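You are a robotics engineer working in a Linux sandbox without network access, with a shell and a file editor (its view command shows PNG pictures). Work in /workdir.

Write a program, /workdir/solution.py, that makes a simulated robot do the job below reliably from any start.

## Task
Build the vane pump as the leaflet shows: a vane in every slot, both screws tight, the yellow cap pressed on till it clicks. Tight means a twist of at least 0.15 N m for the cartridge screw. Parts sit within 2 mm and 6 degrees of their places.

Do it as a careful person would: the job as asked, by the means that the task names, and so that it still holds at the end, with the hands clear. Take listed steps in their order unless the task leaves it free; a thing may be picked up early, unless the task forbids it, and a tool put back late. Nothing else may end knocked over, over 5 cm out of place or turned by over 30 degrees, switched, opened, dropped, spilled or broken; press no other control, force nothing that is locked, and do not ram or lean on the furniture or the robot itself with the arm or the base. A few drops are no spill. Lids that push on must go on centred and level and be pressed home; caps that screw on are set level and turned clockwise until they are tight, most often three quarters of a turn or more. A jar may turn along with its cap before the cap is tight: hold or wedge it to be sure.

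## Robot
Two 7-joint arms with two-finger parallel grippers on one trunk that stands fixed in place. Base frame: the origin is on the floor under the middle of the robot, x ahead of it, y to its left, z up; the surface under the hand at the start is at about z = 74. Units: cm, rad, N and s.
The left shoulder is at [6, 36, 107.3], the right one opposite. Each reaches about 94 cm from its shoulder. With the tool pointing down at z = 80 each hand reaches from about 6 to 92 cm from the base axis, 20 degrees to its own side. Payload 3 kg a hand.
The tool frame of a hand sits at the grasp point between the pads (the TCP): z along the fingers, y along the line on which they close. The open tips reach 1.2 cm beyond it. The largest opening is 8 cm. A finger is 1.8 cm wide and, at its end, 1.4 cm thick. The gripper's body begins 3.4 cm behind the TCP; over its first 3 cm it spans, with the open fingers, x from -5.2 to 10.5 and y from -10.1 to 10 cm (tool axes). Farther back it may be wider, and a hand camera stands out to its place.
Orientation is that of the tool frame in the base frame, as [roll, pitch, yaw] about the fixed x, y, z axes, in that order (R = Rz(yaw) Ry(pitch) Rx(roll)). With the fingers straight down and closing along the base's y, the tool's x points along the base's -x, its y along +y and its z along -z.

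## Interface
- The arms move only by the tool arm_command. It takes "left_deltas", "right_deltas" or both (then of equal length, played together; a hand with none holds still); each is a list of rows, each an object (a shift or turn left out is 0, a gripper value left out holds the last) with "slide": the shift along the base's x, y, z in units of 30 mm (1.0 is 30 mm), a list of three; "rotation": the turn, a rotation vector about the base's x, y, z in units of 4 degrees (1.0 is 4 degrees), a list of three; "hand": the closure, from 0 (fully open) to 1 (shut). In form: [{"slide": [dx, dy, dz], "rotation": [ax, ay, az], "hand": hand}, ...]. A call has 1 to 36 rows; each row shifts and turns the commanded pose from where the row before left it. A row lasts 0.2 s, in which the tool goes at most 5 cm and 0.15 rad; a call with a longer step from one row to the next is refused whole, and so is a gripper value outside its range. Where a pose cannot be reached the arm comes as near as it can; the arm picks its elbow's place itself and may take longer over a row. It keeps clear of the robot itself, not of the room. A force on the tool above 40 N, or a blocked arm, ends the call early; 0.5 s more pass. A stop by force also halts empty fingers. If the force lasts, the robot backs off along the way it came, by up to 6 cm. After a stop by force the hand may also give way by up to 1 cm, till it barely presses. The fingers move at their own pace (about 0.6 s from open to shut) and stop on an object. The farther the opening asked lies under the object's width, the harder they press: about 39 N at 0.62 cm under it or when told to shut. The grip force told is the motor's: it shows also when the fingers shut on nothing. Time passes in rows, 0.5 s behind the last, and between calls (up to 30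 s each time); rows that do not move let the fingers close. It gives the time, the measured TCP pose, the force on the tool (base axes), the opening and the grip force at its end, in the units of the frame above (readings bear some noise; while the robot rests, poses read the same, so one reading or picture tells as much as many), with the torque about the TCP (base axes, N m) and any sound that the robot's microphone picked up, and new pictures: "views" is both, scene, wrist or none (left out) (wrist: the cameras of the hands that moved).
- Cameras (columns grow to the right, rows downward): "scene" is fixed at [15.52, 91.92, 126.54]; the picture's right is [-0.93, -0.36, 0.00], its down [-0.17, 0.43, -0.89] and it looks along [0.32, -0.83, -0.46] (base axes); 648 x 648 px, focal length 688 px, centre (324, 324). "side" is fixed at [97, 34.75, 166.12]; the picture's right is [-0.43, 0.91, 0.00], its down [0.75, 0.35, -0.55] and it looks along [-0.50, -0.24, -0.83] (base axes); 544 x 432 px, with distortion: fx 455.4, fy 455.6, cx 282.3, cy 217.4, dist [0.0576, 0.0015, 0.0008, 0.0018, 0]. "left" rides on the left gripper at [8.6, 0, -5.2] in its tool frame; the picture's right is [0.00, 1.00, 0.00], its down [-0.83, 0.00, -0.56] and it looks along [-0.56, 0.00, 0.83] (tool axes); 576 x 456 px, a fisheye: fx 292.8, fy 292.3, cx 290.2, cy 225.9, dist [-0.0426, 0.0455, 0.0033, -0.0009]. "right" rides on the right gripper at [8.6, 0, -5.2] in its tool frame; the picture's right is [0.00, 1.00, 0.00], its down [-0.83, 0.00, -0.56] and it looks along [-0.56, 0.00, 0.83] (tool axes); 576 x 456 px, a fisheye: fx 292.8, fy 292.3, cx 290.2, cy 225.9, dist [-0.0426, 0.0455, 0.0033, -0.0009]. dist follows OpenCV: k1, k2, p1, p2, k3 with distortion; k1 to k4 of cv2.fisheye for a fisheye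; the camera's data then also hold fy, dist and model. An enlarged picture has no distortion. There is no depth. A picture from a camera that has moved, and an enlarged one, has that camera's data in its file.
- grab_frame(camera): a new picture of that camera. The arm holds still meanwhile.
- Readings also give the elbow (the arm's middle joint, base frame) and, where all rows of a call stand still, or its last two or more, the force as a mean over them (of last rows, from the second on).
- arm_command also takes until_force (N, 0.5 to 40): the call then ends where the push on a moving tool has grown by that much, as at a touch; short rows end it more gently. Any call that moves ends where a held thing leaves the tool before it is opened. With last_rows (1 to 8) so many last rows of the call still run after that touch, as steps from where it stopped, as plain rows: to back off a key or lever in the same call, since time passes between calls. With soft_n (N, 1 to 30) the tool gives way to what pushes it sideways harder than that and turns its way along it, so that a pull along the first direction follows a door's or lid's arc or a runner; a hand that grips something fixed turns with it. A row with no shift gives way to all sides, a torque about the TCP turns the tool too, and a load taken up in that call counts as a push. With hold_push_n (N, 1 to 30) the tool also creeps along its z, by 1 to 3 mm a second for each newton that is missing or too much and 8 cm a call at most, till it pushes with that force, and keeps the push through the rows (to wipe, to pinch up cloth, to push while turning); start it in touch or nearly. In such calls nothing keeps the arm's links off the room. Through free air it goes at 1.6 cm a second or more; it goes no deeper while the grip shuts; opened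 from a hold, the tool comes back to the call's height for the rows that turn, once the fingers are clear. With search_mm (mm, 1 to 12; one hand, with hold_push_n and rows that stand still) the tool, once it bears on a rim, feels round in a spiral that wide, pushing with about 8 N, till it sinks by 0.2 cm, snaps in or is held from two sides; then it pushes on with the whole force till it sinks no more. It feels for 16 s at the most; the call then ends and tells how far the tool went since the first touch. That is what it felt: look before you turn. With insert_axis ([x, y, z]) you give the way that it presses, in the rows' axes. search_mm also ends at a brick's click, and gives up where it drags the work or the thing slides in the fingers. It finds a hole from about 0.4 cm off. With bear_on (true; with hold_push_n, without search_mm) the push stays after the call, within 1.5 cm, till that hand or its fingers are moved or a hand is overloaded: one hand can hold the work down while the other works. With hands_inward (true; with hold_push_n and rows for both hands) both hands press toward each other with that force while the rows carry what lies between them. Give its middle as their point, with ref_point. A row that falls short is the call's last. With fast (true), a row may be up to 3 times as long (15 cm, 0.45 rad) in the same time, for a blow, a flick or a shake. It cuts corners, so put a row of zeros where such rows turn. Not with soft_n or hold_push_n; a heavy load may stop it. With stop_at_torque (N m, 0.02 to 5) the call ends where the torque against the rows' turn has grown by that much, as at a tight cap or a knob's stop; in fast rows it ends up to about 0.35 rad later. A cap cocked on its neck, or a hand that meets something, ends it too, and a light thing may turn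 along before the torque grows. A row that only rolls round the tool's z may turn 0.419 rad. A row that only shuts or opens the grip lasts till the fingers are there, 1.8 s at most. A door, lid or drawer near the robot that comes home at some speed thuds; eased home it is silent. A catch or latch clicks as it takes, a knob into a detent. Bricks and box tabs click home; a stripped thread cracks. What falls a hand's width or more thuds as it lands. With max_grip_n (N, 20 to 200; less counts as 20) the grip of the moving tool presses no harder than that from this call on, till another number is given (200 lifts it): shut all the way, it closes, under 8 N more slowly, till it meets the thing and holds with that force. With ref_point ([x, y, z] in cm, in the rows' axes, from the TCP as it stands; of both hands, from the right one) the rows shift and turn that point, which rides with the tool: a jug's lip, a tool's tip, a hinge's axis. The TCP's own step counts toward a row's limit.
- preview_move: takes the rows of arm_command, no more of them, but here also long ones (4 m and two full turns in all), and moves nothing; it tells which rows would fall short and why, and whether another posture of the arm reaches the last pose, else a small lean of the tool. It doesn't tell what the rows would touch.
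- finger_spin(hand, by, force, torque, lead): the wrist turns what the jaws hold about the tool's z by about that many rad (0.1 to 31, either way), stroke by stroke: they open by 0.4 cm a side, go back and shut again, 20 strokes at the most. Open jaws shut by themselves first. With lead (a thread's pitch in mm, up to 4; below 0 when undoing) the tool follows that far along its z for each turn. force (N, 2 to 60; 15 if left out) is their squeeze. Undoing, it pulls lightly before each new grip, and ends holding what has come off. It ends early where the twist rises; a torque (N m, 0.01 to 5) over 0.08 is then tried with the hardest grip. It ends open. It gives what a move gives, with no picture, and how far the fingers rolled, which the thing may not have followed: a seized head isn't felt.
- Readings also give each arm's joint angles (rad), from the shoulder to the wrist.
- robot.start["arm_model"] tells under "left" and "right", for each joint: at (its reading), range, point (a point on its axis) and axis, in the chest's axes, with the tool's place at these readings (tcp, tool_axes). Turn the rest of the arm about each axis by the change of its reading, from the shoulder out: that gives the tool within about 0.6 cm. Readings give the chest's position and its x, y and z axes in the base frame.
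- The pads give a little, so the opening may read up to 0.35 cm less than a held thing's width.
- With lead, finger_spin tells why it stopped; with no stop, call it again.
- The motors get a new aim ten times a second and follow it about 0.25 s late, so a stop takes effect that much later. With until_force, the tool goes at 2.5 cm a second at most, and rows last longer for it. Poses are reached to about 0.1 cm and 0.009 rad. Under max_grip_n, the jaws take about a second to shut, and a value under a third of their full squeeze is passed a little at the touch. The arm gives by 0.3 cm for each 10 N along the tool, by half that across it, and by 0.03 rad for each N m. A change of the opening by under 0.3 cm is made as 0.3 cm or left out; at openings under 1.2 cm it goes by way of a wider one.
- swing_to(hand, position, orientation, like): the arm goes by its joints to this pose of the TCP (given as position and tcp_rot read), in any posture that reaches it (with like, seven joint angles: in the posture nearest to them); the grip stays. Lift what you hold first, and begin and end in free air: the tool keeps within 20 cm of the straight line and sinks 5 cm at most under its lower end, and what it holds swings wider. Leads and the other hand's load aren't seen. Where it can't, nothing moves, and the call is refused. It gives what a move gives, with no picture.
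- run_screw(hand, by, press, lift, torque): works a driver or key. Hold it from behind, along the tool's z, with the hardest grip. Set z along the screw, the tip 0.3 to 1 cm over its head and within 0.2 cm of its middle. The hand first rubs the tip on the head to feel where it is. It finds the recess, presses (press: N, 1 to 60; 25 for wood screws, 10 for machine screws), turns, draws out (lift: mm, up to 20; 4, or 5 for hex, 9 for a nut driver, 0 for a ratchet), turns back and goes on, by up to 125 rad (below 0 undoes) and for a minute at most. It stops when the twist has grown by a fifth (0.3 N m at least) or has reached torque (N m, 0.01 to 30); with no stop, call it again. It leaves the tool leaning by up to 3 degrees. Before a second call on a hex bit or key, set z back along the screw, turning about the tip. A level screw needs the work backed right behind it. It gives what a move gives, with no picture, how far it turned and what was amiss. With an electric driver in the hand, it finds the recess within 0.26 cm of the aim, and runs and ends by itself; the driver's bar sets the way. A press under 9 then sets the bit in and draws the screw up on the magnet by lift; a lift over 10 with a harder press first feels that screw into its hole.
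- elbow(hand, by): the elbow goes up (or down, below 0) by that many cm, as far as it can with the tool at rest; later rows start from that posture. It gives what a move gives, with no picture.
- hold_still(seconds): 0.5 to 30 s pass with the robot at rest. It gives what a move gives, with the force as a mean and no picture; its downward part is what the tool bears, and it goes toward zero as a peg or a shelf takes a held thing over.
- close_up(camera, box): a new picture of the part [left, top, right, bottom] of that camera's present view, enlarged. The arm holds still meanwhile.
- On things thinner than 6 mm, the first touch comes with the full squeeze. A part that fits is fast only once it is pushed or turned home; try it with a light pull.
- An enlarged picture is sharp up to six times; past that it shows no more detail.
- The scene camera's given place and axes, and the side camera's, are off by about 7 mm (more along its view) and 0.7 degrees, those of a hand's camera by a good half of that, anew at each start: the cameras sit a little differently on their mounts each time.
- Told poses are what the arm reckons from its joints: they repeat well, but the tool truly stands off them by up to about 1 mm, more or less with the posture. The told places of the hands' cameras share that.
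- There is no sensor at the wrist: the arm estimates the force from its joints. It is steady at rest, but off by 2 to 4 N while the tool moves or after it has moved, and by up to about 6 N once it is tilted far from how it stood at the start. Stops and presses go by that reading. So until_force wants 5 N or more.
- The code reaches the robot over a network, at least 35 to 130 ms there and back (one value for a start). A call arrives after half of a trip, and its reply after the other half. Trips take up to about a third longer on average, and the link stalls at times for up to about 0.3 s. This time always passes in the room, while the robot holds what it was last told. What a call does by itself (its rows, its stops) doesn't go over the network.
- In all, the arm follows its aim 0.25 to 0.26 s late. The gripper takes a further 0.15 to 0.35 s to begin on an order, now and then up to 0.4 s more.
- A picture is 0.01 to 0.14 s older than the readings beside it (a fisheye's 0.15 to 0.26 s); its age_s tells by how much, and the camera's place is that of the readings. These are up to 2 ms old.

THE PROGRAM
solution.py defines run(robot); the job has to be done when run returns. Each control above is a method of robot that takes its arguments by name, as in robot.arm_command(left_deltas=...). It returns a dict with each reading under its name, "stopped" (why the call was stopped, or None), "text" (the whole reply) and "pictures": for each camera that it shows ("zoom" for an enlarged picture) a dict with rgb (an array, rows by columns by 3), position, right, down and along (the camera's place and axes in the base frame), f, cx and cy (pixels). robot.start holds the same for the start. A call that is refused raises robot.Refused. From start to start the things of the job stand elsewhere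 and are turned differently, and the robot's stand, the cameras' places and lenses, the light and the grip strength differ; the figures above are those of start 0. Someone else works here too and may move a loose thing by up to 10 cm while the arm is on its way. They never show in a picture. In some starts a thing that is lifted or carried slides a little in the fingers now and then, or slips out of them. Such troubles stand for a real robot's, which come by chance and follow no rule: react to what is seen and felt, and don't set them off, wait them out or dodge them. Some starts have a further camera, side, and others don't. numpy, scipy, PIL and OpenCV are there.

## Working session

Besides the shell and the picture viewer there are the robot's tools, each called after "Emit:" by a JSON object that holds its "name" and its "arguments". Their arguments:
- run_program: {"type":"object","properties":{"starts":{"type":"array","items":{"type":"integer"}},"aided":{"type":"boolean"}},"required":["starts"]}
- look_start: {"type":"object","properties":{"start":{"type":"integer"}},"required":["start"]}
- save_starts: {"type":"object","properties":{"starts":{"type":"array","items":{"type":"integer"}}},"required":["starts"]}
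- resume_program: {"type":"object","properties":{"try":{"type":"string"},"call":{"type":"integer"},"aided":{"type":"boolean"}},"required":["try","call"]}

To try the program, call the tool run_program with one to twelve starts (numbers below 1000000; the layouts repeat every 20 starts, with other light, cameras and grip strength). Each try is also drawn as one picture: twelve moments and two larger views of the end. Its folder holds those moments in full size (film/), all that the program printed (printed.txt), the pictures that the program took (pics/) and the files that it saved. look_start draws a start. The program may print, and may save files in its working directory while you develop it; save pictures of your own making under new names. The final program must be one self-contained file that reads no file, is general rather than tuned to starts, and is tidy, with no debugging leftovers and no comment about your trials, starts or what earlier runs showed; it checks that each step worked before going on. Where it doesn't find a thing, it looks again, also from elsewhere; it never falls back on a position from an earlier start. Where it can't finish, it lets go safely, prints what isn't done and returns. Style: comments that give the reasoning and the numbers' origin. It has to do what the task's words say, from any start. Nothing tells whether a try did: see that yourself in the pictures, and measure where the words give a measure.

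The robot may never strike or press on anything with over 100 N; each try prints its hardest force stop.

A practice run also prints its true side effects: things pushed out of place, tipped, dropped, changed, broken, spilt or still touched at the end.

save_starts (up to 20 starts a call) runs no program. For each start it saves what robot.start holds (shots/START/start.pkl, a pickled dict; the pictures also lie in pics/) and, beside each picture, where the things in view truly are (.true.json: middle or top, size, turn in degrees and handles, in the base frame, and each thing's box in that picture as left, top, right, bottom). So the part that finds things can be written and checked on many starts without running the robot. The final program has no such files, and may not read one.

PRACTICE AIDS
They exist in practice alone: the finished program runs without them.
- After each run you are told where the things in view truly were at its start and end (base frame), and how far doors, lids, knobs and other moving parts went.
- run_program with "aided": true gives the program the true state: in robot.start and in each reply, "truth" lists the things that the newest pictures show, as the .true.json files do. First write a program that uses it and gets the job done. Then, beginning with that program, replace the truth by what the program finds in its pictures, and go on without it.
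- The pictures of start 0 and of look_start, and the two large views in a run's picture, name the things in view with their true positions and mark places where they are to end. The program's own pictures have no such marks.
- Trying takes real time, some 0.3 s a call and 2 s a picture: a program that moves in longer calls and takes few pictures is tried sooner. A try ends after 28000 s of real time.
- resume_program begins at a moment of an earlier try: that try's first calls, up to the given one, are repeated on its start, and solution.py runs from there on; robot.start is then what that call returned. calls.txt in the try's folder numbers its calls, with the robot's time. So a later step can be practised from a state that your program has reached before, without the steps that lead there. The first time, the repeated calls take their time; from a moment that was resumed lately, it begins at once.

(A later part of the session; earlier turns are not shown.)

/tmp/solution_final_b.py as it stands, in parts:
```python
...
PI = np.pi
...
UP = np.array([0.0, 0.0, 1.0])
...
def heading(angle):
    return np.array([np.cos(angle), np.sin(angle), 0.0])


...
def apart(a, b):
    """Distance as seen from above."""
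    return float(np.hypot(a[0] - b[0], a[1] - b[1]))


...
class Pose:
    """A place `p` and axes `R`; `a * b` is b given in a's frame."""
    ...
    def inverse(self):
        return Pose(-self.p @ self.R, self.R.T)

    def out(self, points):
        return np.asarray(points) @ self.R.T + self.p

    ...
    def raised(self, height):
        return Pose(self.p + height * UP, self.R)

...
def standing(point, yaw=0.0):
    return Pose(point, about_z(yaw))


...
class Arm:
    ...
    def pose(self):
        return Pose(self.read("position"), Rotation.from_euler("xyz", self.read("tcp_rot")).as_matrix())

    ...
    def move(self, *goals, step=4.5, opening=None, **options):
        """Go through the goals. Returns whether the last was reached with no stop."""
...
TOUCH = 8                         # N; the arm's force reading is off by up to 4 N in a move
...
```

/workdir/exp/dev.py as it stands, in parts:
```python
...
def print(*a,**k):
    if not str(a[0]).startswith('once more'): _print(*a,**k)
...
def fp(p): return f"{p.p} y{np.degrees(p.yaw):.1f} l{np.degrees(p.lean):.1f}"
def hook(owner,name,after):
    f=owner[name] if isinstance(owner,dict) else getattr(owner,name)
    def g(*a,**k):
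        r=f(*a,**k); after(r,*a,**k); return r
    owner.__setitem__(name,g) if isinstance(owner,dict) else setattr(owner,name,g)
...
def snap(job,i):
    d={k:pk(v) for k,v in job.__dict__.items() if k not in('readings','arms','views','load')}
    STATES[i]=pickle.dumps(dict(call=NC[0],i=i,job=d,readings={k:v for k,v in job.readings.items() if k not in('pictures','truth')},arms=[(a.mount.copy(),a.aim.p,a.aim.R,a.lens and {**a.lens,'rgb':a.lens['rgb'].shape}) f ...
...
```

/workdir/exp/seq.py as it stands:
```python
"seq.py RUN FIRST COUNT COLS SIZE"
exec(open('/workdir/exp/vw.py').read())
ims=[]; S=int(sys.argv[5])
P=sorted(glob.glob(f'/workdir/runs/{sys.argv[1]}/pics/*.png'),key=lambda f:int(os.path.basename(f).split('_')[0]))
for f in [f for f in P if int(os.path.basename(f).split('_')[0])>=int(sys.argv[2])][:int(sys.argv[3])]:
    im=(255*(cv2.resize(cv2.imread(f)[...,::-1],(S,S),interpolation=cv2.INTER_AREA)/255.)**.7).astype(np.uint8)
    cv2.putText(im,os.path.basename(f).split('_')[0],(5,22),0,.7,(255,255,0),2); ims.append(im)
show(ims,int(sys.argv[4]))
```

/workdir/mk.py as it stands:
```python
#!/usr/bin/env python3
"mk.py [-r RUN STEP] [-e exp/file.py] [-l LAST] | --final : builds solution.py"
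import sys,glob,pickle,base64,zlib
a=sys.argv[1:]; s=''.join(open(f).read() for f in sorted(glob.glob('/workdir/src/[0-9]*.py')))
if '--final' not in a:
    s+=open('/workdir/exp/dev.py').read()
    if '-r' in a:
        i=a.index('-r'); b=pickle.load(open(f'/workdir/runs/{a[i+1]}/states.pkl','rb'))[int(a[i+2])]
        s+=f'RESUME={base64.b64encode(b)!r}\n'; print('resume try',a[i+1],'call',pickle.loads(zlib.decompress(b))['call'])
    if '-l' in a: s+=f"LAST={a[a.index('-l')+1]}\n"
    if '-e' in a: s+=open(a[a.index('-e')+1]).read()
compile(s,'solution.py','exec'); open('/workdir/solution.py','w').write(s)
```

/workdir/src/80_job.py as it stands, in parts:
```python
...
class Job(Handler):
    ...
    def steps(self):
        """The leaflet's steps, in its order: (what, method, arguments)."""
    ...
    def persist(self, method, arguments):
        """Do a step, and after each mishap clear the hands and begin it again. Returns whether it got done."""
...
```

```bash
cd /workdir; grep -v "BUSH_TOP \[" runs/043_start123/out.txt | cut -c1-250 | head -50; python3 exp/seq.py 043_start123 1 8 4 300; ls runs/043_start123/pics | tail -20 | tr '\n' ' '
```

```text
[657] === step 16 bush sim 0 real 720
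[658]    l arm_ n3  t=918.8 p=[39.29  2.3  87.51] e=[-0.07 -0.04  0.01] r=[-3 -2  0] F=[1.4, 0.3, 0.6] Tz=-0.05 o=3.05 g=0.0
[660]  locate#660 PUMP_WITH_PLATE [37.97  1.47 73.96] y160.0 l0.1 d=[-0.09 -0.13 -0.04] q=0.69
[660]  height#660 BUSH_TOP rise=0.15 q=0.23
[661]    l arm_ n10  t=922.8 p=[37.99  2.98 87.49] e=[-0.04  0.02 -0.01] r=[2 1 1] F=[-0.8, -0.2, 1.3] Tz=0.11 o=3.05 g=0.0
[663]  locate#663 PUMP_WITH_PLATE [38.04  1.42 73.95] y160.0 l0.2 d=[ 0.08 -0.04 -0.05] q=0.68
[663]  height#663 BUSH_TOP rise=0.25 q=0.31
[664]    l arm_ n14  t=927.5 p=[36.55  1.43 87.48] e=[-0.   -0.   -0.02] r=[-2 -4 -4] F=[0.3, 0.7, 1.3] Tz=0.12 o=3.05 g=0.0
[666]  locate#666 PUMP_WITH_PLATE [38.17  1.53 73.96] y160.0 l0.0 d=[ 0.12  0.13 -0.04] q=0.87
[666]  height#666 BUSH_TOP rise=0.05 q=0.34
[667]    l arm_ n21  t=933.6 p=[39.37  2.24 87.53] e=[-0.1  -0.04  0.03] r=[2 4 3] F=[-0.3, 0.8, 1.3] Tz=-0.05 o=3.05 g=0.1
[669]  locate#669 PUMP_WITH_PLATE [37.94  1.49 73.97] y160.0 l0.2 d=[-0.23 -0.04 -0.03] q=0.70
[669]  height#669 BUSH_TOP rise=0.60 q=0.26
[669]  seated bush False
[670]    l arm_ n16  t=938.7 p=[41.74 -2.73 89.59] e=[-0.05 -0.03 -0.03] r=[-2  3  5] F=[-0.1, -0.2, 0.6] Tz=0.02 o=3.05 g=0.1
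[673]    l arm_ n5  t=941.5 p=[35.53  3.94 91.9 ] e=[-0.1  -0.03 -0.02] r=[-2  3 -4] F=[0.7, 0.0, 0.4] Tz=0.09 o=3.05 g=0.1
[675]  lodged bush [-0.07  0.04  1.05] y-5.7 l0.0
[676]    l arm_ n4  t=945.1 p=[37.83  1.44 87.5 ] e=[-0.11 -0.03  0.05] r=[-1  1 -2] F=[0.6, 0.7, 1.4] Tz=0.05 o=0.0 g=21.0
[677]    l arm_ n1  t=945.9 p=[37.84  1.47 87.42] e=[-0.1  -0.   -0.03] r=[-1  1 -2] F=[0.2, 0.5, 1.0] Tz=0.05 o=0.0 g=21.0
[678]    l arm_ n22 {'until_force': 16} t=950.3 p=[37.85  1.42 83.53] e=[-0.09 -0.05  1.58] r=[-1  1 -2] F=[-0.5, 1.0, 2.5] Tz=0.0 o=0.0 g=21.1 STOP stopped in row 19 (left hand): the force on the tool changed by as much as was asked; the commanded p
[679]    l arm_ n3  t=951.6 p=[37.9   1.51 87.4 ] e=[-0.04  0.04 -0.05] r=[-1  1 -2] F=[1.5, 0.8, 1.1] Tz=-0.14 o=0.0 g=21.7
[680]    l arm_ n3  t=952.8 p=[36.93  2.59 87.51] e=[0.01 0.02 0.01] r=[-1  1 -2] F=[-0.1, 0.9, 1.2] Tz=-0.08 o=0.0 g=21.0
[682]  locate#682 PUMP_WITH_PLATE [38.09  1.49 74.  ] y159.0 l0.2 d=[ 0.16  0.02 -0.  ] q=0.67
[682]  height#682 BUSH_TOP rise=0.15 q=0.77
[682]  seated bush True
[683]    l arm_ n3  t=955.3 p=[37.04  2.68 87.51] e=[-0.02  0.07  0.01] r=[-1  1 -2] F=[-0.4, 0.0, 1.3] Tz=-0.09 o=0.0 g=22.0
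[685]  locate#685 PUMP_WITH_PLATE [38.09  1.5  74.  ] y161.1 l0.2 d=[ 0.01 -0.01 -0.  ] q=0.65
[685]  height#685 BUSH_TOP rise=0.10 q=0.71
[685]  seated bush True
[685] === END sim 956.4 real 763
712_zoom.json 712_zoom.png 715_zoom.json 715_zoom.png 718_zoom.json 718_zoom.png 722_zoom.json 722_zoom.png 725_zoom.json 725_zoom.png 728_zoom.json 728_zoom.png 731_zoom.json 731_zoom.png 738_zoom.json 738_zoom.png 741_zoom.json 741_zoom.png 
```

```bash
cd /workdir && cat > exp/lodge.py <<'EOF'
# parts let go where they first catch, slightly off their seats, to practise the recovery
hook(Job,'find_lodged',lambda r,j,a,p,s: out(' lodged',p.name,r and fp((j.pump*s).inverse()*r)))
N={'pin':1,'ring':1,'rotor':1,'vane':2,'plate':1,'bush':2,'screw':1,'cap':1}; RNG=[None]
OFF={'pin':(.15,.35),'ring':(.15,.35),'rotor':(.15,.35),'vane':(.15,.35),'plate':(.15,.35),'bush':(.18,.45),'screw':(.2,.4),'cap':(.25,.6)}
_lower=Job.lower
def lower(j,tool,entry,lift):
    arm,part,held,w=j.load; RNG[0]=r=RNG[0] or np.random.default_rng(int(abs(j.pump.p[0]*1e4)))
    if N.get(part.name,0)<=0 or apart(tool.p,j.pump.p)>6: return _lower(j,tool,entry,lift)
    N[part.name]-=1
    off=r.uniform(*OFF[part.name])*heading(r.uniform(0,2*PI)); yaw=r.uniform(-.15,.15)*(part.name in('rotor','plate','ring','vane'))
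    piv=standing((tool*held).p); t=Pose(off)*piv*standing((0,0,0),yaw)*piv.inverse()*tool
    arm.move(t.raised(entry+.4),step=.5,until_force=TOUCH); arm.move(t.raised(lift),step=.25,until_force=TOUCH-1)
    out('DROP',part.name,off,round(yaw,2),'high %.2f'%(arm.pose().p[2]-tool.p[2])); return True
Job.lower=lower
TRIES=6
def EXPERIMENT(job):
    S=job.steps()
    for i in (0,1,2,3,4,5,6,15,16,17,20):
        st=S[i]; snap(job,i); out(f'=== step {i}',st[0],f"sim {job.readings['time_s']} real {time.time()-T0:.0f}")
        if not job.persist(*st[1:]):
            out('GAVE UP'); print('GAVE UP',i,st[0]); break
    out('=== END',f"sim {job.readings['time_s']} real {time.time()-T0:.0f}")
EOF
./mk.py -e exp/lodge.py
```

```text
(no output)
```

Emit:
{"name": "run_program", "arguments": {"starts": [123,0,2,4,5,7,9,10,13,15,16,18]}}

```text
start 123: the program ran to its end; ended at 1017 s after 623 calls; force stops 0; side effects: none; picture: runs/044_start123/film.png
truly, at the start (base frame, cm): vane pump body middle [38.1, 1.6, 77.9], turned -20.0 degrees; locating pin middle [32.0, -18.4, 76.5], turned -90.0 degrees; locating pin middle [32.0, -22.8, 76.5], turned -90.0 degrees; cam ring middle [58.5, -33.7, 75.1], turned -153.0 degrees; slotted rotor middle [54.0, 15.0, 75.1], turned -4.0 degrees; vane middle [33.0, 17.6, 75.6], turned -90.0 degrees; vane middle [33.0, 21.8, 75.6], turned -90.0 degrees; vane middle [33.0, 26.0, 75.6], turned -90.0 degrees; vane middle [33.0, 30.2, 75.6], turned -90.0 degrees; vane middle [33.0, 34.4, 75.6], turned -90.0 degrees; vane middle [42.0, 17.6, 75.6], turned -90.0 degrees; vane middle [42.0, 21.8, 75.6], turned -90.0 degrees; vane middle [42.0, 26.0, 75.6], turned -90.0 degrees; vane middle [42.0, 30.2, 75.6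], turned -90.0 degrees; vane middle [42.0, 34.4, 75.6], turned -90.0 degrees; pressure plate middle [56.1, -15.6, 75.1], turned -110.0 degrees
truly, at the end (base frame, cm): vane pump body middle [38.1, 1.6, 77.9], turned -20.0 degrees; locating pin middle [36.4, -0.1, 78.7], turned -64.0 degrees; locating pin middle [32.0, -22.8, 76.5], turned -90.0 degrees; cam ring middle [58.5, -33.7, 75.1], turned -153.0 degrees; slotted rotor middle [54.0, 15.0, 75.1], turned -4.0 degrees; vane middle [33.0, 17.6, 75.6], turned -90.0 degrees; vane middle [33.0, 21.8, 75.6], turned -90.0 degrees; vane middle [33.0, 26.0, 75.6], turned -90.0 degrees; vane middle [33.0, 30.2, 75.6], turned -90.0 degrees; vane middle [33.0, 34.4, 75.6], turned -90.0 degrees; vane middle [42.0, 17.6, 75.6], turned -90.0 degrees; vane middle [42.0, 21.8, 75.6], turned -90.0 degrees; vane middle [42.0, 26.0, 75.6], turned -90.0 degrees; vane middle [42.0, 30.2, 75.6], turned -90.0 degrees; vane middle [42.0, 34.4, 75.6], turned -90.0 degrees; pressure plate middle [56.1, -15.6, 75.1], turned -110.0 degrees
GAVE UP 1 pin

start 0: the program ran to its end; ended at 739 s after 464 calls; force stops 0; side effects: none; picture: runs/044_start0/film.png
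truly, at the start (base frame, cm): vane pump body middle [47.1, 15.4, 77.9], turned 96.0 degrees; locating pin middle [37.0, -8.4, 76.5], turned -90.0 degrees; locating pin middle [37.0, -12.8, 76.5], turned -90.0 degrees; cam ring middle [64.2, -28.0, 75.1], turned -172.0 degrees; slotted rotor middle [35.2, 7.3, 75.1], turned -154.0 degrees; vane middle [38.0, 27.6, 75.6], turned -90.0 degrees; vane middle [38.0, 31.8, 75.6], turned -90.0 degrees; vane middle [38.0, 36.0, 75.6], turned -90.0 degrees; vane middle [38.0, 40.2, 75.6], turned -90.0 degrees; vane middle [38.0, 44.4, 75.6], turned -90.0 degrees; vane middle [47.0, 27.6, 75.6], turned -90.0 degrees; vane middle [47.0, 31.8, 75.6], turned -90.0 degrees; vane middle [47.0, 36.0, 75.6], turned -90.0 degrees; vane middle [47.0, 40.2, 75.6], turned -90.0 degrees; vane middle [47.0, 44.4, 75.6], turned -90.0 degrees; pressure plate middle [59.9, 2.6, 75.1], turned -74.0 degrees
truly, at the end (base frame, cm): vane pump body middle [47.1, 15.4, 77.9], turned 96.0 degrees; locating pin middle [43.7, 16.5, 78.5], turned -73.0 degrees; locating pin middle [50.5, 14.2, 78.5], turned -94.0 degrees; cam ring middle [47.1, 15.4, 78.7], turned 96.0 degrees; slotted rotor middle [47.1, 15.4, 78.7], turned -84.0 degrees; vane middle [45.7, 16.9, 78.7], turned -48.0 degrees; vane middle [38.0, 31.8, 75.6], turned -90.0 degrees; vane middle [38.0, 36.0, 75.6], turned -90.0 degrees; vane middle [38.0, 40.2, 75.6], turned -90.0 degrees; vane middle [38.0, 44.4, 75.6], turned -90.0 degrees; vane middle [46.9, 17.6, 78.7], turned -83.0 degrees; vane middle [47.0, 31.8, 75.6], turned -90.0 degrees; vane middle [47.0, 36.0, 75.6], turned -90.0 degrees; vane middle [47.0, 40.2, 75.6], turned -90.0 degrees; vane middle [47.0, 44.4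, 75.6], turned -90.0 degrees; pressure plate middle [47.1, 15.4, 80.9], turned -83.0 degrees

start 2: the program ran to its end; ended at 2451 s after 1578 calls; force stops 0; side effects: none; picture: runs/044_start2/film.png
truly, at the start (base frame, cm): vane pump body middle [56.2, 1.7, 77.9], turned 35.0 degrees; locating pin middle [37.0, -18.4, 76.5], turned -90.0 degrees; locating pin middle [37.0, -22.8, 76.5], turned -90.0 degrees; cam ring middle [33.1, -0.5, 75.1], turned -3.0 degrees; slotted rotor middle [51.9, 39.9, 75.1], turned 18.0 degrees; vane middle [38.0, 17.6, 75.6], turned -90.0 degrees; vane middle [38.0, 21.8, 75.6], turned -90.0 degrees; vane middle [38.0, 26.0, 75.6], turned -90.0 degrees; vane middle [38.0, 30.2, 75.6], turned -90.0 degrees; vane middle [38.0, 34.4, 75.6], turned -90.0 degrees; vane middle [47.0, 17.6, 75.6], turned -90.0 degrees; vane middle [47.0, 21.8, 75.6], turned -90.0 degrees; vane middle [47.0, 26.0, 75.6], turned -90.0 degrees; vane middle [47.0, 30.2, 75.6], turned -90.0 degrees; vane middle [47.0, 34.4, 75.6], turned -90.0 degrees; pressure plate middle [47.2, -18.1, 75.1], turned 122.0 degrees
truly, at the end (base frame, cm): vane pump body middle [56.3, 1.7, 77.9], turned 34.0 degrees; locating pin middle [56.9, -1.8, 78.4], turned -157.0 degrees; locating pin middle [55.6, 5.3, 78.5], turned 0.0 degrees; cam ring middle [56.2, 1.8, 78.7], turned 34.0 degrees; slotted rotor middle [56.3, 1.8, 78.7], turned 34.0 degrees; vane middle [38.0, 17.6, 75.6], turned -90.0 degrees; vane middle [38.0, 21.8, 75.6], turned -90.0 degrees; vane middle [38.0, 26.0, 75.6], turned -90.0 degrees; vane middle [38.0, 30.2, 75.6], turned -90.0 degrees; vane middle [38.0, 34.4, 75.6], turned -90.0 degrees; vane middle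 [52.9, 0.3, 80.0], turned -133.0 degrees; vane middle [54.3, -1.4, 80.0], turned -29.0 degrees; vane middle [47.0, 26.0, 75.6], turned -90.0 degrees; vane middle [47.0, 30.2, 75.6], turned -90.0 degrees; vane middle [47.0, 34.4, 75.6], turned -90.0 degrees; pressure plate middle [56.3, 1.8, 81.1], turned -146.0 degrees
GAVE UP 17 screw

start 4: the program ran to its end; ended at 659 s after 402 calls; force stops 0; side effects: none; picture: runs/044_start4/film.png
truly, at the start (base frame, cm): vane pump body middle [44.3, 6.8, 77.9], turned 73.0 degrees; locating pin middle [32.0, -8.4, 76.5], turned -90.0 degrees; locating pin middle [32.0, -12.8, 76.5], turned -90.0 degrees; cam ring middle [25.6, 4.2, 75.1], turned -110.0 degrees; slotted rotor middle [30.2, 22.3, 75.1], turned -87.0 degrees; vane middle [33.0, 27.6, 75.6], turned -90.0 degrees; vane middle [33.0, 31.8, 75.6], turned -90.0 degrees; vane middle [33.0, 36.0, 75.6], turned -90.0 degrees; vane middle [33.0, 40.2, 75.6], turned -90.0 degrees; vane middle [33.0, 44.4, 75.6], turned -90.0 degrees; vane middle [42.0, 27.6, 75.6], turned -90.0 degrees; vane middle [42.0, 31.8, 75.6], turned -90.0 degrees; vane middle [42.0, 36.0, 75.6], turned -90.0 degrees; vane middle [42.0, 40.2, 75.6], turned -90.0 degrees; vane middle [42.0, 44.4, 75.6], turned -90.0 degrees; pressure plate middle [53.9, -16.0, 75.1], turned 119.0 degrees
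truly, at the end (base frame, cm): vane pump body middle [44.3, 6.8, 77.9], turned 73.0 degrees; locating pin middle [41.5, 9.2, 78.5], turned -51.0 degrees; locating pin middle [47.0, 4.5, 78.4], turned -118.0 degrees; cam ring middle [44.2, 6.8, 78.7], turned -106.0 degrees; slotted rotor middle [44.3, 6.8, 78.7], turned -108.0 degrees; vane middle [33.0, 27.6, 75.6], turned -90.0 degrees; vane middle [33.0, 31.8, 75.6], turned -90.0 degrees; vane middle [33.0, 36.0, 75.6], turned -90.0 degrees; vane middle [33.0, 40.2, 75.6], turned -90.0 degrees; vane middle [33.0, 44.4, 75.6], turned -90.0 degrees; vane middle [45.0, 9.3, 80.1], turned -113.0 degrees; vane middle [42.0, 31.8, 75.6], turned -90.0 degrees; vane middle [42.0, 36.0, 75.6], turned -90.0 degrees; vane middle [42.0, 40.2, 75.6], turned -90.0 degrees; vane middle [42.0, 44.4, 75.6], turned -90.0 degrees; pressure plate middle [53.9, -16.0, 75.1], turned 119.0 degrees
GAVE UP 5 vane

start 5: the program ran to its end; ended at 1856 s after 1015 calls; force stops 0; side effects: none; picture: runs/044_start5/film.png
truly, at the start (base frame, cm): vane pump body middle [60.2, 1.1, 77.9], turned 99.0 degrees; locating pin middle [57.0, -18.4, 76.5], turned -90.0 degrees; locating pin middle [57.0, -22.8, 76.5], turned -90.0 degrees; cam ring middle [73.2, 5.0, 75.1], turned 86.0 degrees; slotted rotor middle [49.3, 19.7, 75.1], turned -116.0 degrees; vane middle [58.0, 17.6, 75.6], turned -90.0 degrees; vane middle [58.0, 21.8, 75.6], turned -90.0 degrees; vane middle [58.0, 26.0, 75.6], turned -90.0 degrees; vane middle [58.0, 30.2, 75.6], turned -90.0 degrees; vane middle [58.0, 34.4, 75.6], turned -90.0 degrees; vane middle [67.0, 17.6, 75.6], turned -90.0 degrees; vane middle [67.0, 21.8, 75.6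], turned -90.0 degrees; vane middle [67.0, 26.0, 75.6], turned -90.0 degrees; vane middle [67.0, 30.2, 75.6], turned -90.0 degrees; vane middle [67.0, 34.4, 75.6], turned -90.0 degrees; pressure plate middle [76.0, -22.3, 75.1], turned -84.0 degrees
truly, at the end (base frame, cm): vane pump body middle [60.2, 1.0, 77.9], turned 100.0 degrees; locating pin middle [56.7, 1.9, 78.4], turned -69.0 degrees; locating pin middle [63.7, 0.2, 78.5], turned -69.0 degrees; cam ring middle [60.2, 1.1, 78.7], turned 100.0 degrees; slotted rotor middle [60.2, 1.0, 78.7], turned -81.0 degrees; vane middle [59.9, 3.3, 78.7], turned -82.0 degrees; vane middle [58.0, 21.8, 75.6], turned -90.0 degrees; vane middle [58.0, 26.0, 75.6], turned -90.0 degrees; vane middle [58.0, 30.2, 75.6], turned -90.0 degrees; vane middle [58.0, 34.4, 75.6], turned -90.0 degrees; vane middle [58.8, 2.5, 78.7], turned -46.0 degrees; vane middle [67.0, 21.8, 75.6], turned -90.0 degrees; vane middle [67.0, 26.0, 75.6], turned -90.0 degrees; vane middle [67.0, 30.2, 75.6], turned -90.0 degrees; vane middle [67.0, 34.4, 75.6], turned -90.0 degrees; pressure plate middle [60.4, 1.2, 81.2], turned -82.0 degrees
GAVE UP 15 plate

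start 7: the program ran to its end; ended at 1607 s after 921 calls; force stops 0; side effects: none; picture: runs/044_start7/film.png
truly, at the start (base frame, cm): vane pump body middle [45.0, 10.0, 77.9], turned -90.0 degrees; locating pin middle [32.0, -8.4, 76.5], turned -90.0 degrees; locating pin middle [32.0, -12.8, 76.5], turned -90.0 degrees; cam ring middle [44.5, -6.0, 75.1], turned -39.0 degrees; slotted rotor middle [55.7, 30.0, 75.1], turned 112.0 degrees; vane middle [33.0, 27.6, 75.6], turned -90.0 degrees; vane middle [33.0, 31.8, 75.6], turned -90.0 degrees; vane middle [33.0, 36.0, 75.6], turned -90.0 degrees; vane middle [33.0, 40.2, 75.6], turned -90.0 degrees; vane middle [33.0, 44.4, 75.6], turned -90.0 degrees; vane middle [42.0, 27.6, 75.6], turned -90.0 degrees; vane middle [42.0, 31.8, 75.6], turned -90.0 degrees; vane middle [42.0, 36.0, 75.6], turned -90.0 degrees; vane middle [42.0, 40.2, 75.6], turned -90.0 degrees; vane middle [42.0, 44.4, 75.6], turned -90.0 degrees; pressure plate middle [57.8, 11.6, 75.1], turned 42.0 degrees
truly, at the end (base frame, cm): vane pump body middle [45.0, 10.0, 77.9], turned -90.0 degrees; locating pin middle [41.7, 11.5, 78.5], turned -124.0 degrees; locating pin middle [48.3, 8.6, 78.5], turned -79.0 degrees; cam ring middle [45.1, 10.0, 78.7], turned -90.0 degrees; slotted rotor middle [45.0, 10.0, 78.7], turned 91.0 degrees; vane middle [44.3, 12.9, 80.0], turned -56.0 degrees; vane middle [33.0, 31.8, 75.6], turned -90.0 degrees; vane middle [33.0, 36.0, 75.6], turned -90.0 degrees; vane middle [33.0, 40.2, 75.6], turned -90.0 degrees; vane middle [33.0, 44.4, 75.6], turned -90.0 degrees; vane middle [44.9, 12.4, 78.7], turned -89.0 degrees; vane middle [42.0, 31.8, 75.6], turned -90.0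 degrees; vane middle [42.0, 36.0, 75.6], turned -90.0 degrees; vane middle [42.0, 40.2, 75.6], turned -90.0 degrees; vane middle [42.0, 44.4, 75.6], turned -90.0 degrees; pressure plate middle [45.0, 10.0, 81.2], turned 89.0 degrees
GAVE UP 15 plate

start 9: the program ran to its end; ended at 1047 s after 662 calls; force stops 0; side effects: none; picture: runs/044_start9/film.png
truly, at the start (base frame, cm): vane pump body middle [64.6, -7.7, 77.9], turned 151.0 degrees; locating pin middle [47.0, -28.4, 76.5], turned -90.0 degrees; locating pin middle [47.0, -32.8, 76.5], turned -90.0 degrees; cam ring middle [55.8, -28.5, 75.1], turned -78.0 degrees; slotted rotor middle [57.5, 30.6, 75.1], turned 47.0 degrees; vane middle [48.0, 7.6, 75.6], turned -90.0 degrees; vane middle [48.0, 11.8, 75.6], turned -90.0 degrees; vane middle [48.0, 16.0, 75.6], turned -90.0 degrees; vane middle [48.0, 20.2, 75.6], turned -90.0 degrees; vane middle [48.0, 24.4, 75.6], turned -90.0 degrees; vane middle [57.0, 7.6, 75.6], turned -90.0 degrees; vane middle [57.0, 11.8, 75.6], turned -90.0 degrees; vane middle [57.0, 16.0, 75.6], turned -90.0 degrees; vane middle [57.0, 20.2, 75.6], turned -90.0 degrees; vane middle [57.0, 24.4, 75.6], turned -90.0 degrees; pressure plate middle [70.8, -25.0, 75.1], turned 73.0 degrees
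truly, at the end (base frame, cm): vane pump body middle [64.6, -7.9, 77.9], turned 151.0 degrees; locating pin middle [61.8, -10.0, 78.5], turned 141.0 degrees; locating pin middle [67.5, -5.8, 78.4], turned 72.0 degrees; cam ring middle [64.6, -7.9, 78.7], turned -29.0 degrees; slotted rotor middle [64.6, -7.9, 78.7], turned -30.0 degrees; vane middle [48.0, 7.6, 75.6], turned -90.0 degrees; vane middle [48.0, 11.8, 75.6], turned -90.0 degrees; vane middle [48.0, 16.0, 75.6], turned -90.0 degrees; vane middle [48.0, 20.2, 75.6], turned -90.0 degrees; vane middle [48.0, 24.4, 75.6], turned -90.0 degrees; vane middle [62.8, -6.9, 80.0], turned 148.0 degrees; vane middle [57.0, 16.0, 75.6], turned -90.0 degrees; vane middle [57.0, 20.2, 75.6], turned -90.0 degrees; vane middle [57.0, 24.4, 75.6], turned -90.0 degrees; pressure plate middle [64.7, -7.9, 81.4], turned 153.0 degrees; flanged bush middle [63.9, -36.7, 75.0], turned -95.0 degrees
GAVE UP 15 plate

start 10: the program ran to its end; ended at 875 s after 553 calls; force stops 0; side effects: vp plate is still touched; picture: runs/044_start10/film.png
truly, at the start (base frame, cm): vane pump body middle [49.5, -2.5, 77.9], turned -3.0 degrees; locating pin middle [32.0, -13.4, 76.5], turned -90.0 degrees; locating pin middle [32.0, -17.8, 76.5], turned -90.0 degrees; cam ring middle [33.4, 6.8, 75.1], turned 21.0 degrees; slotted rotor middle [63.3, 46.6, 75.1], turned 50.0 degrees; vane middle [33.0, 22.6, 75.6], turned -90.0 degrees; vane middle [33.0, 26.8, 75.6], turned -90.0 degrees; vane middle [33.0, 31.0, 75.6], turned -90.0 degrees; vane middle [33.0, 35.2, 75.6], turned -90.0 degrees; vane middle [33.0, 39.4, 75.6], turned -90.0 degrees; vane middle [42.0, 22.6, 75.6], turned -90.0 degrees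; vane middle [42.0, 26.8, 75.6], turned -90.0 degrees; vane middle [42.0, 31.0, 75.6], turned -90.0 degrees; vane middle [42.0, 35.2, 75.6], turned -90.0 degrees; vane middle [42.0, 39.4, 75.6], turned -90.0 degrees; pressure plate middle [54.3, -21.5, 75.1], turned -53.0 degrees
truly, at the end (base frame, cm): vane pump body middle [48.9, -1.5, 77.9], turned -2.0 degrees; locating pin middle [47.3, -4.8, 78.5], turned -104.0 degrees; locating pin middle [50.4, 1.7, 78.5], turned -58.0 degrees; cam ring middle [48.8, -1.5, 78.7], turned -1.0 degrees; slotted rotor middle [48.9, -1.5, 78.7], turned -3.0 degrees; vane middle [49.4, -4.0, 80.0], turned -106.0 degrees; vane middle [33.0, 26.8, 75.6], turned -90.0 degrees; vane middle [33.0, 31.0, 75.6], turned -90.0 degrees; vane middle [33.0, 35.2, 75.6], turned -90.0 degrees; vane middle [33.0, 39.4, 75.6], turned -90.0 degrees; vane middle [46.7, -3.2, 80.0], turned -7.0 degrees; vane middle [42.0, 26.8, 75.6], turned -90.0 degrees; vane middle [42.0, 31.0, 75.6], turned -90.0 degrees; vane middle [42.0, 35.2, 75.6], turned -90.0 degrees; vane middle [42.0, 39.4, 75.6], turned -90.0 degrees; pressure plate middle [48.5, -1.3, 85.3], turned -3.0 degrees
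GAVE UP 15 plate

start 13: the program ran to its end; ended at 1117 s after 713 calls; force stops 0; side effects: vp plate is still touched; picture: runs/044_start13/film.png
truly, at the start (base frame, cm): vane pump body middle [49.8, 5.1, 77.9], turned 81.0 degrees; locating pin middle [32.0, -13.4, 76.5], turned -90.0 degrees; locating pin middle [32.0, -17.8, 76.5], turned -90.0 degrees; cam ring middle [40.6, -15.0, 75.1], turned -87.0 degrees; slotted rotor middle [54.6, 48.8, 75.1], turned 40.0 degrees; vane middle [33.0, 22.6, 75.6], turned -90.0 degrees; vane middle [33.0, 26.8, 75.6], turned -90.0 degrees; vane middle [33.0, 31.0, 75.6], turned -90.0 degrees; vane middle [33.0, 35.2, 75.6], turned -90.0 degrees; vane middle [33.0, 39.4, 75.6], turned -90.0 degrees; vane middle [42.0, 22.6, 75.6], turned -90.0 degrees; vane middle [42.0, 26.8, 75.6], turned -90.0 degrees; vane middle [42.0, 31.0, 75.6], turned -90.0 degrees; vane middle [42.0, 35.2, 75.6], turned -90.0 degrees; vane middle [42.0, 39.4, 75.6], turned -90.0 degrees; pressure plate middle [53.4, -11.1, 75.1], turned 67.0 degrees
truly, at the end (base frame, cm): vane pump body middle [49.7, 4.7, 77.9], turned 82.0 degrees; locating pin middle [46.6, 6.5, 78.5], turned 164.0 degrees; locating pin middle [58.8, -1.3, 74.4], turned 76.0 degrees; cam ring middle [49.7, 4.7, 78.7], turned -96.0 degrees; slotted rotor middle [49.7, 4.7, 78.7], turned -99.0 degrees; vane middle [33.0, 22.6, 75.6], turned -90.0 degrees; vane middle [33.0, 26.8, 75.6], turned -90.0 degrees; vane middle [33.0, 31.0, 75.6], turned -90.0 degrees; vane middle [33.0, 35.2, 75.6], turned -90.0 degrees; vane middle [33.0, 39.4, 75.6], turned -90.0 degrees; vane middle [50.0, 6.7, 78.7], turned -98.0 degrees; vane middle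 [47.8, 6.7, 80.0], turned 31.0 degrees; vane middle [42.0, 31.0, 75.6], turned -90.0 degrees; vane middle [42.0, 35.2, 75.6], turned -90.0 degrees; vane middle [42.0, 39.4, 75.6], turned -90.0 degrees; pressure plate middle [49.6, 4.4, 84.8], turned 82.0 degrees
GAVE UP 15 plate

start 15: the program ran to its end; ended at 2080 s after 1255 calls; force stops 0; side effects: none; picture: runs/044_start15/film.png
truly, at the start (base frame, cm): vane pump body middle [33.0, -13.3, 77.9], turned 33.0 degrees; locating pin middle [32.0, -33.4, 76.5], turned -90.0 degrees; locating pin middle [32.0, -37.8, 76.5], turned -90.0 degrees; cam ring middle [50.2, -24.3, 75.1], turned 88.0 degrees; slotted rotor middle [52.4, 20.2, 75.1], turned -98.0 degrees; vane middle [33.0, 2.6, 75.6], turned -90.0 degrees; vane middle [33.0, 6.8, 75.6], turned -90.0 degrees; vane middle [33.0, 11.0, 75.6], turned -90.0 degrees; vane middle [33.0, 15.2, 75.6], turned -90.0 degrees; vane middle [33.0, 19.4, 75.6], turned -90.0 degrees; vane middle [42.0, 2.6, 75.6], turned -90.0 degrees; vane middle [42.0, 6.8, 75.6], turned -90.0 degrees; vane middle [42.0, 11.0, 75.6], turned -90.0 degrees; vane middle [42.0, 15.2, 75.6], turned -90.0 degrees; vane middle [42.0, 19.4, 75.6], turned -90.0 degrees; pressure plate middle [60.8, -55.0, 75.1], turned 89.0 degrees
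truly, at the end (base frame, cm): vane pump body middle [32.8, -13.4, 77.9], turned 32.0 degrees; locating pin middle [33.3, -17.0, 78.5], turned -45.0 degrees; locating pin middle [33.8, -1.5, 74.4], turned 150.0 degrees; cam ring middle [32.5, -13.5, 78.7], turned -143.0 degrees; slotted rotor middle [32.8, -13.4, 78.7], turned -151.0 degrees; vane middle [30.9, -14.4, 78.7], turned 30.0 degrees; vane middle [33.0, 6.8, 75.6], turned -90.0 degrees; vane middle [33.0, 11.0, 75.6], turned -90.0 degrees; vane middle [33.0, 15.2, 75.6], turned -90.0 degrees; vane middle [33.0, 19.4, 75.6], turned -90.0 degrees; vane middle [31.6, -15.8, 78.7], turned -119.0 degrees; vane middle [42.0, 6.8, 75.6], turned -90.0 degrees; vane middle [42.0, 11.0, 75.6], turned -90.0 degrees; vane middle [42.0, 15.2, 75.6], turned -90.0 degrees; vane middle [42.0, 19.4, 75.6], turned -90.0 degrees; pressure plate middle [32.5, -13.3, 81.2], turned -138.0 degrees
GAVE UP 15 plate

start 16: the program ran to its end; ended at 1055 s after 668 calls; force stops 0; side effects: vp plate is still touched; picture: runs/044_start16/film.png
truly, at the start (base frame, cm): vane pump body middle [56.2, 0.7, 77.9], turned -21.0 degrees; locating pin middle [52.0, -23.4, 76.5], turned -90.0 degrees; locating pin middle [52.0, -27.8, 76.5], turned -90.0 degrees; cam ring middle [62.4, -20.7, 75.1], turned -138.0 degrees; slotted rotor middle [72.9, 15.8, 75.1], turned -22.0 degrees; vane middle [53.0, 12.6, 75.6], turned -90.0 degrees; vane middle [53.0, 16.8, 75.6], turned -90.0 degrees; vane middle [53.0, 21.0, 75.6], turned -90.0 degrees; vane middle [53.0, 25.2, 75.6], turned -90.0 degrees; vane middle [53.0, 29.4, 75.6], turned -90.0 degrees; vane middle [62.0, 12.6, 75.6], turned -90.0 degrees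; vane middle [62.0, 16.8, 75.6], turned -90.0 degrees; vane middle [62.0, 21.0, 75.6], turned -90.0 degrees; vane middle [62.0, 25.2, 75.6], turned -90.0 degrees; vane middle [62.0, 29.4, 75.6], turned -90.0 degrees; pressure plate middle [76.4, -15.8, 75.1], turned 76.0 degrees
truly, at the end (base frame, cm): vane pump body middle [56.2, 0.8, 77.9], turned -20.0 degrees; locating pin middle [53.8, -1.8, 78.5], turned -78.0 degrees; locating pin middle [58.7, 3.4, 78.5], turned -54.0 degrees; cam ring middle [56.2, 0.8, 78.7], turned -19.0 degrees; slotted rotor middle [56.2, 0.8, 78.7], turned -18.0 degrees; vane middle [54.2, 0.1, 78.7], turned 17.0 degrees; vane middle [53.0, 16.8, 75.6], turned -90.0 degrees; vane middle [53.0, 21.0, 75.6], turned -90.0 degrees; vane middle [53.0, 25.2, 75.6], turned -90.0 degrees; vane middle [53.0, 29.4, 75.6], turned -90.0 degrees; vane middle [54.6, -0.8, 80.0], turned -128.0 degrees; vane middle [62.0, 16.8, 75.6], turned -90.0 degrees; vane middle [62.0, 21.0, 75.6], turned -90.0 degrees; vane middle [62.0, 25.2, 75.6], turned -90.0 degrees; vane middle [62.0, 29.4, 75.6], turned -90.0 degrees; pressure plate middle [56.3, 1.0, 85.2], turned 161.0 degrees
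GAVE UP 15 plate

start 18: the program ran to its end; ended at 1868 s after 1057 calls; force stops 0; side effects: none; picture: runs/044_start18/film.png
truly, at the start (base frame, cm): vane pump body middle [60.2, -2.9, 77.9], turned 15.0 degrees; locating pin middle [47.0, -28.4, 76.5], turned -90.0 degrees; locating pin middle [47.0, -32.8, 76.5], turned -90.0 degrees; cam ring middle [65.1, -18.3, 75.1], turned 63.0 degrees; slotted rotor middle [46.9, 34.8, 75.1], turned 164.0 degrees; vane middle [48.0, 7.6, 75.6], turned -90.0 degrees; vane middle [48.0, 11.8, 75.6], turned -90.0 degrees; vane middle [48.0, 16.0, 75.6], turned -90.0 degrees; vane middle [48.0, 20.2, 75.6], turned -90.0 degrees; vane middle [48.0, 24.4, 75.6], turned -90.0 degrees; vane middle [57.0, 7.6, 75.6], turned -90.0 degrees; vane middle [57.0, 11.8, 75.6], turned -90.0 degrees; vane middle [57.0, 16.0, 75.6], turned -90.0 degrees; vane middle [57.0, 20.2, 75.6], turned -90.0 degrees; vane middle [57.0, 24.4, 75.6], turned -90.0 degrees; pressure plate middle [57.6, -31.4, 75.1], turned -88.0 degrees
truly, at the end (base frame, cm): vane pump body middle [60.4, -2.9, 77.9], turned 15.0 degrees; locating pin middle [59.8, -6.4, 78.4], turned -63.0 degrees; locating pin middle [61.0, 0.7, 78.5], turned -66.0 degrees; cam ring middle [60.4, -2.9, 78.7], turned -165.0 degrees; slotted rotor middle [60.4, -2.9, 78.7], turned -166.0 degrees; vane middle [48.0, 7.6, 75.6], turned -90.0 degrees; vane middle [48.0, 11.8, 75.6], turned -90.0 degrees; vane middle [48.0, 16.0, 75.6], turned -90.0 degrees; vane middle [48.0, 20.2, 75.6], turned -90.0 degrees; vane middle [48.0, 24.4, 75.6], turned -90.0 degrees; vane middle [58.1, -2.5, 80.0], turned -165.0 degrees; vane middle [59.9, -4.9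, 80.0], turned 46.0 degrees; vane middle [57.0, 16.0, 75.6], turned -90.0 degrees; vane middle [57.0, 20.2, 75.6], turned -90.0 degrees; vane middle [57.0, 24.4, 75.6], turned -90.0 degrees; pressure plate middle [60.5, -2.8, 81.2], turned 17.0 degrees
GAVE UP 15 plate
```

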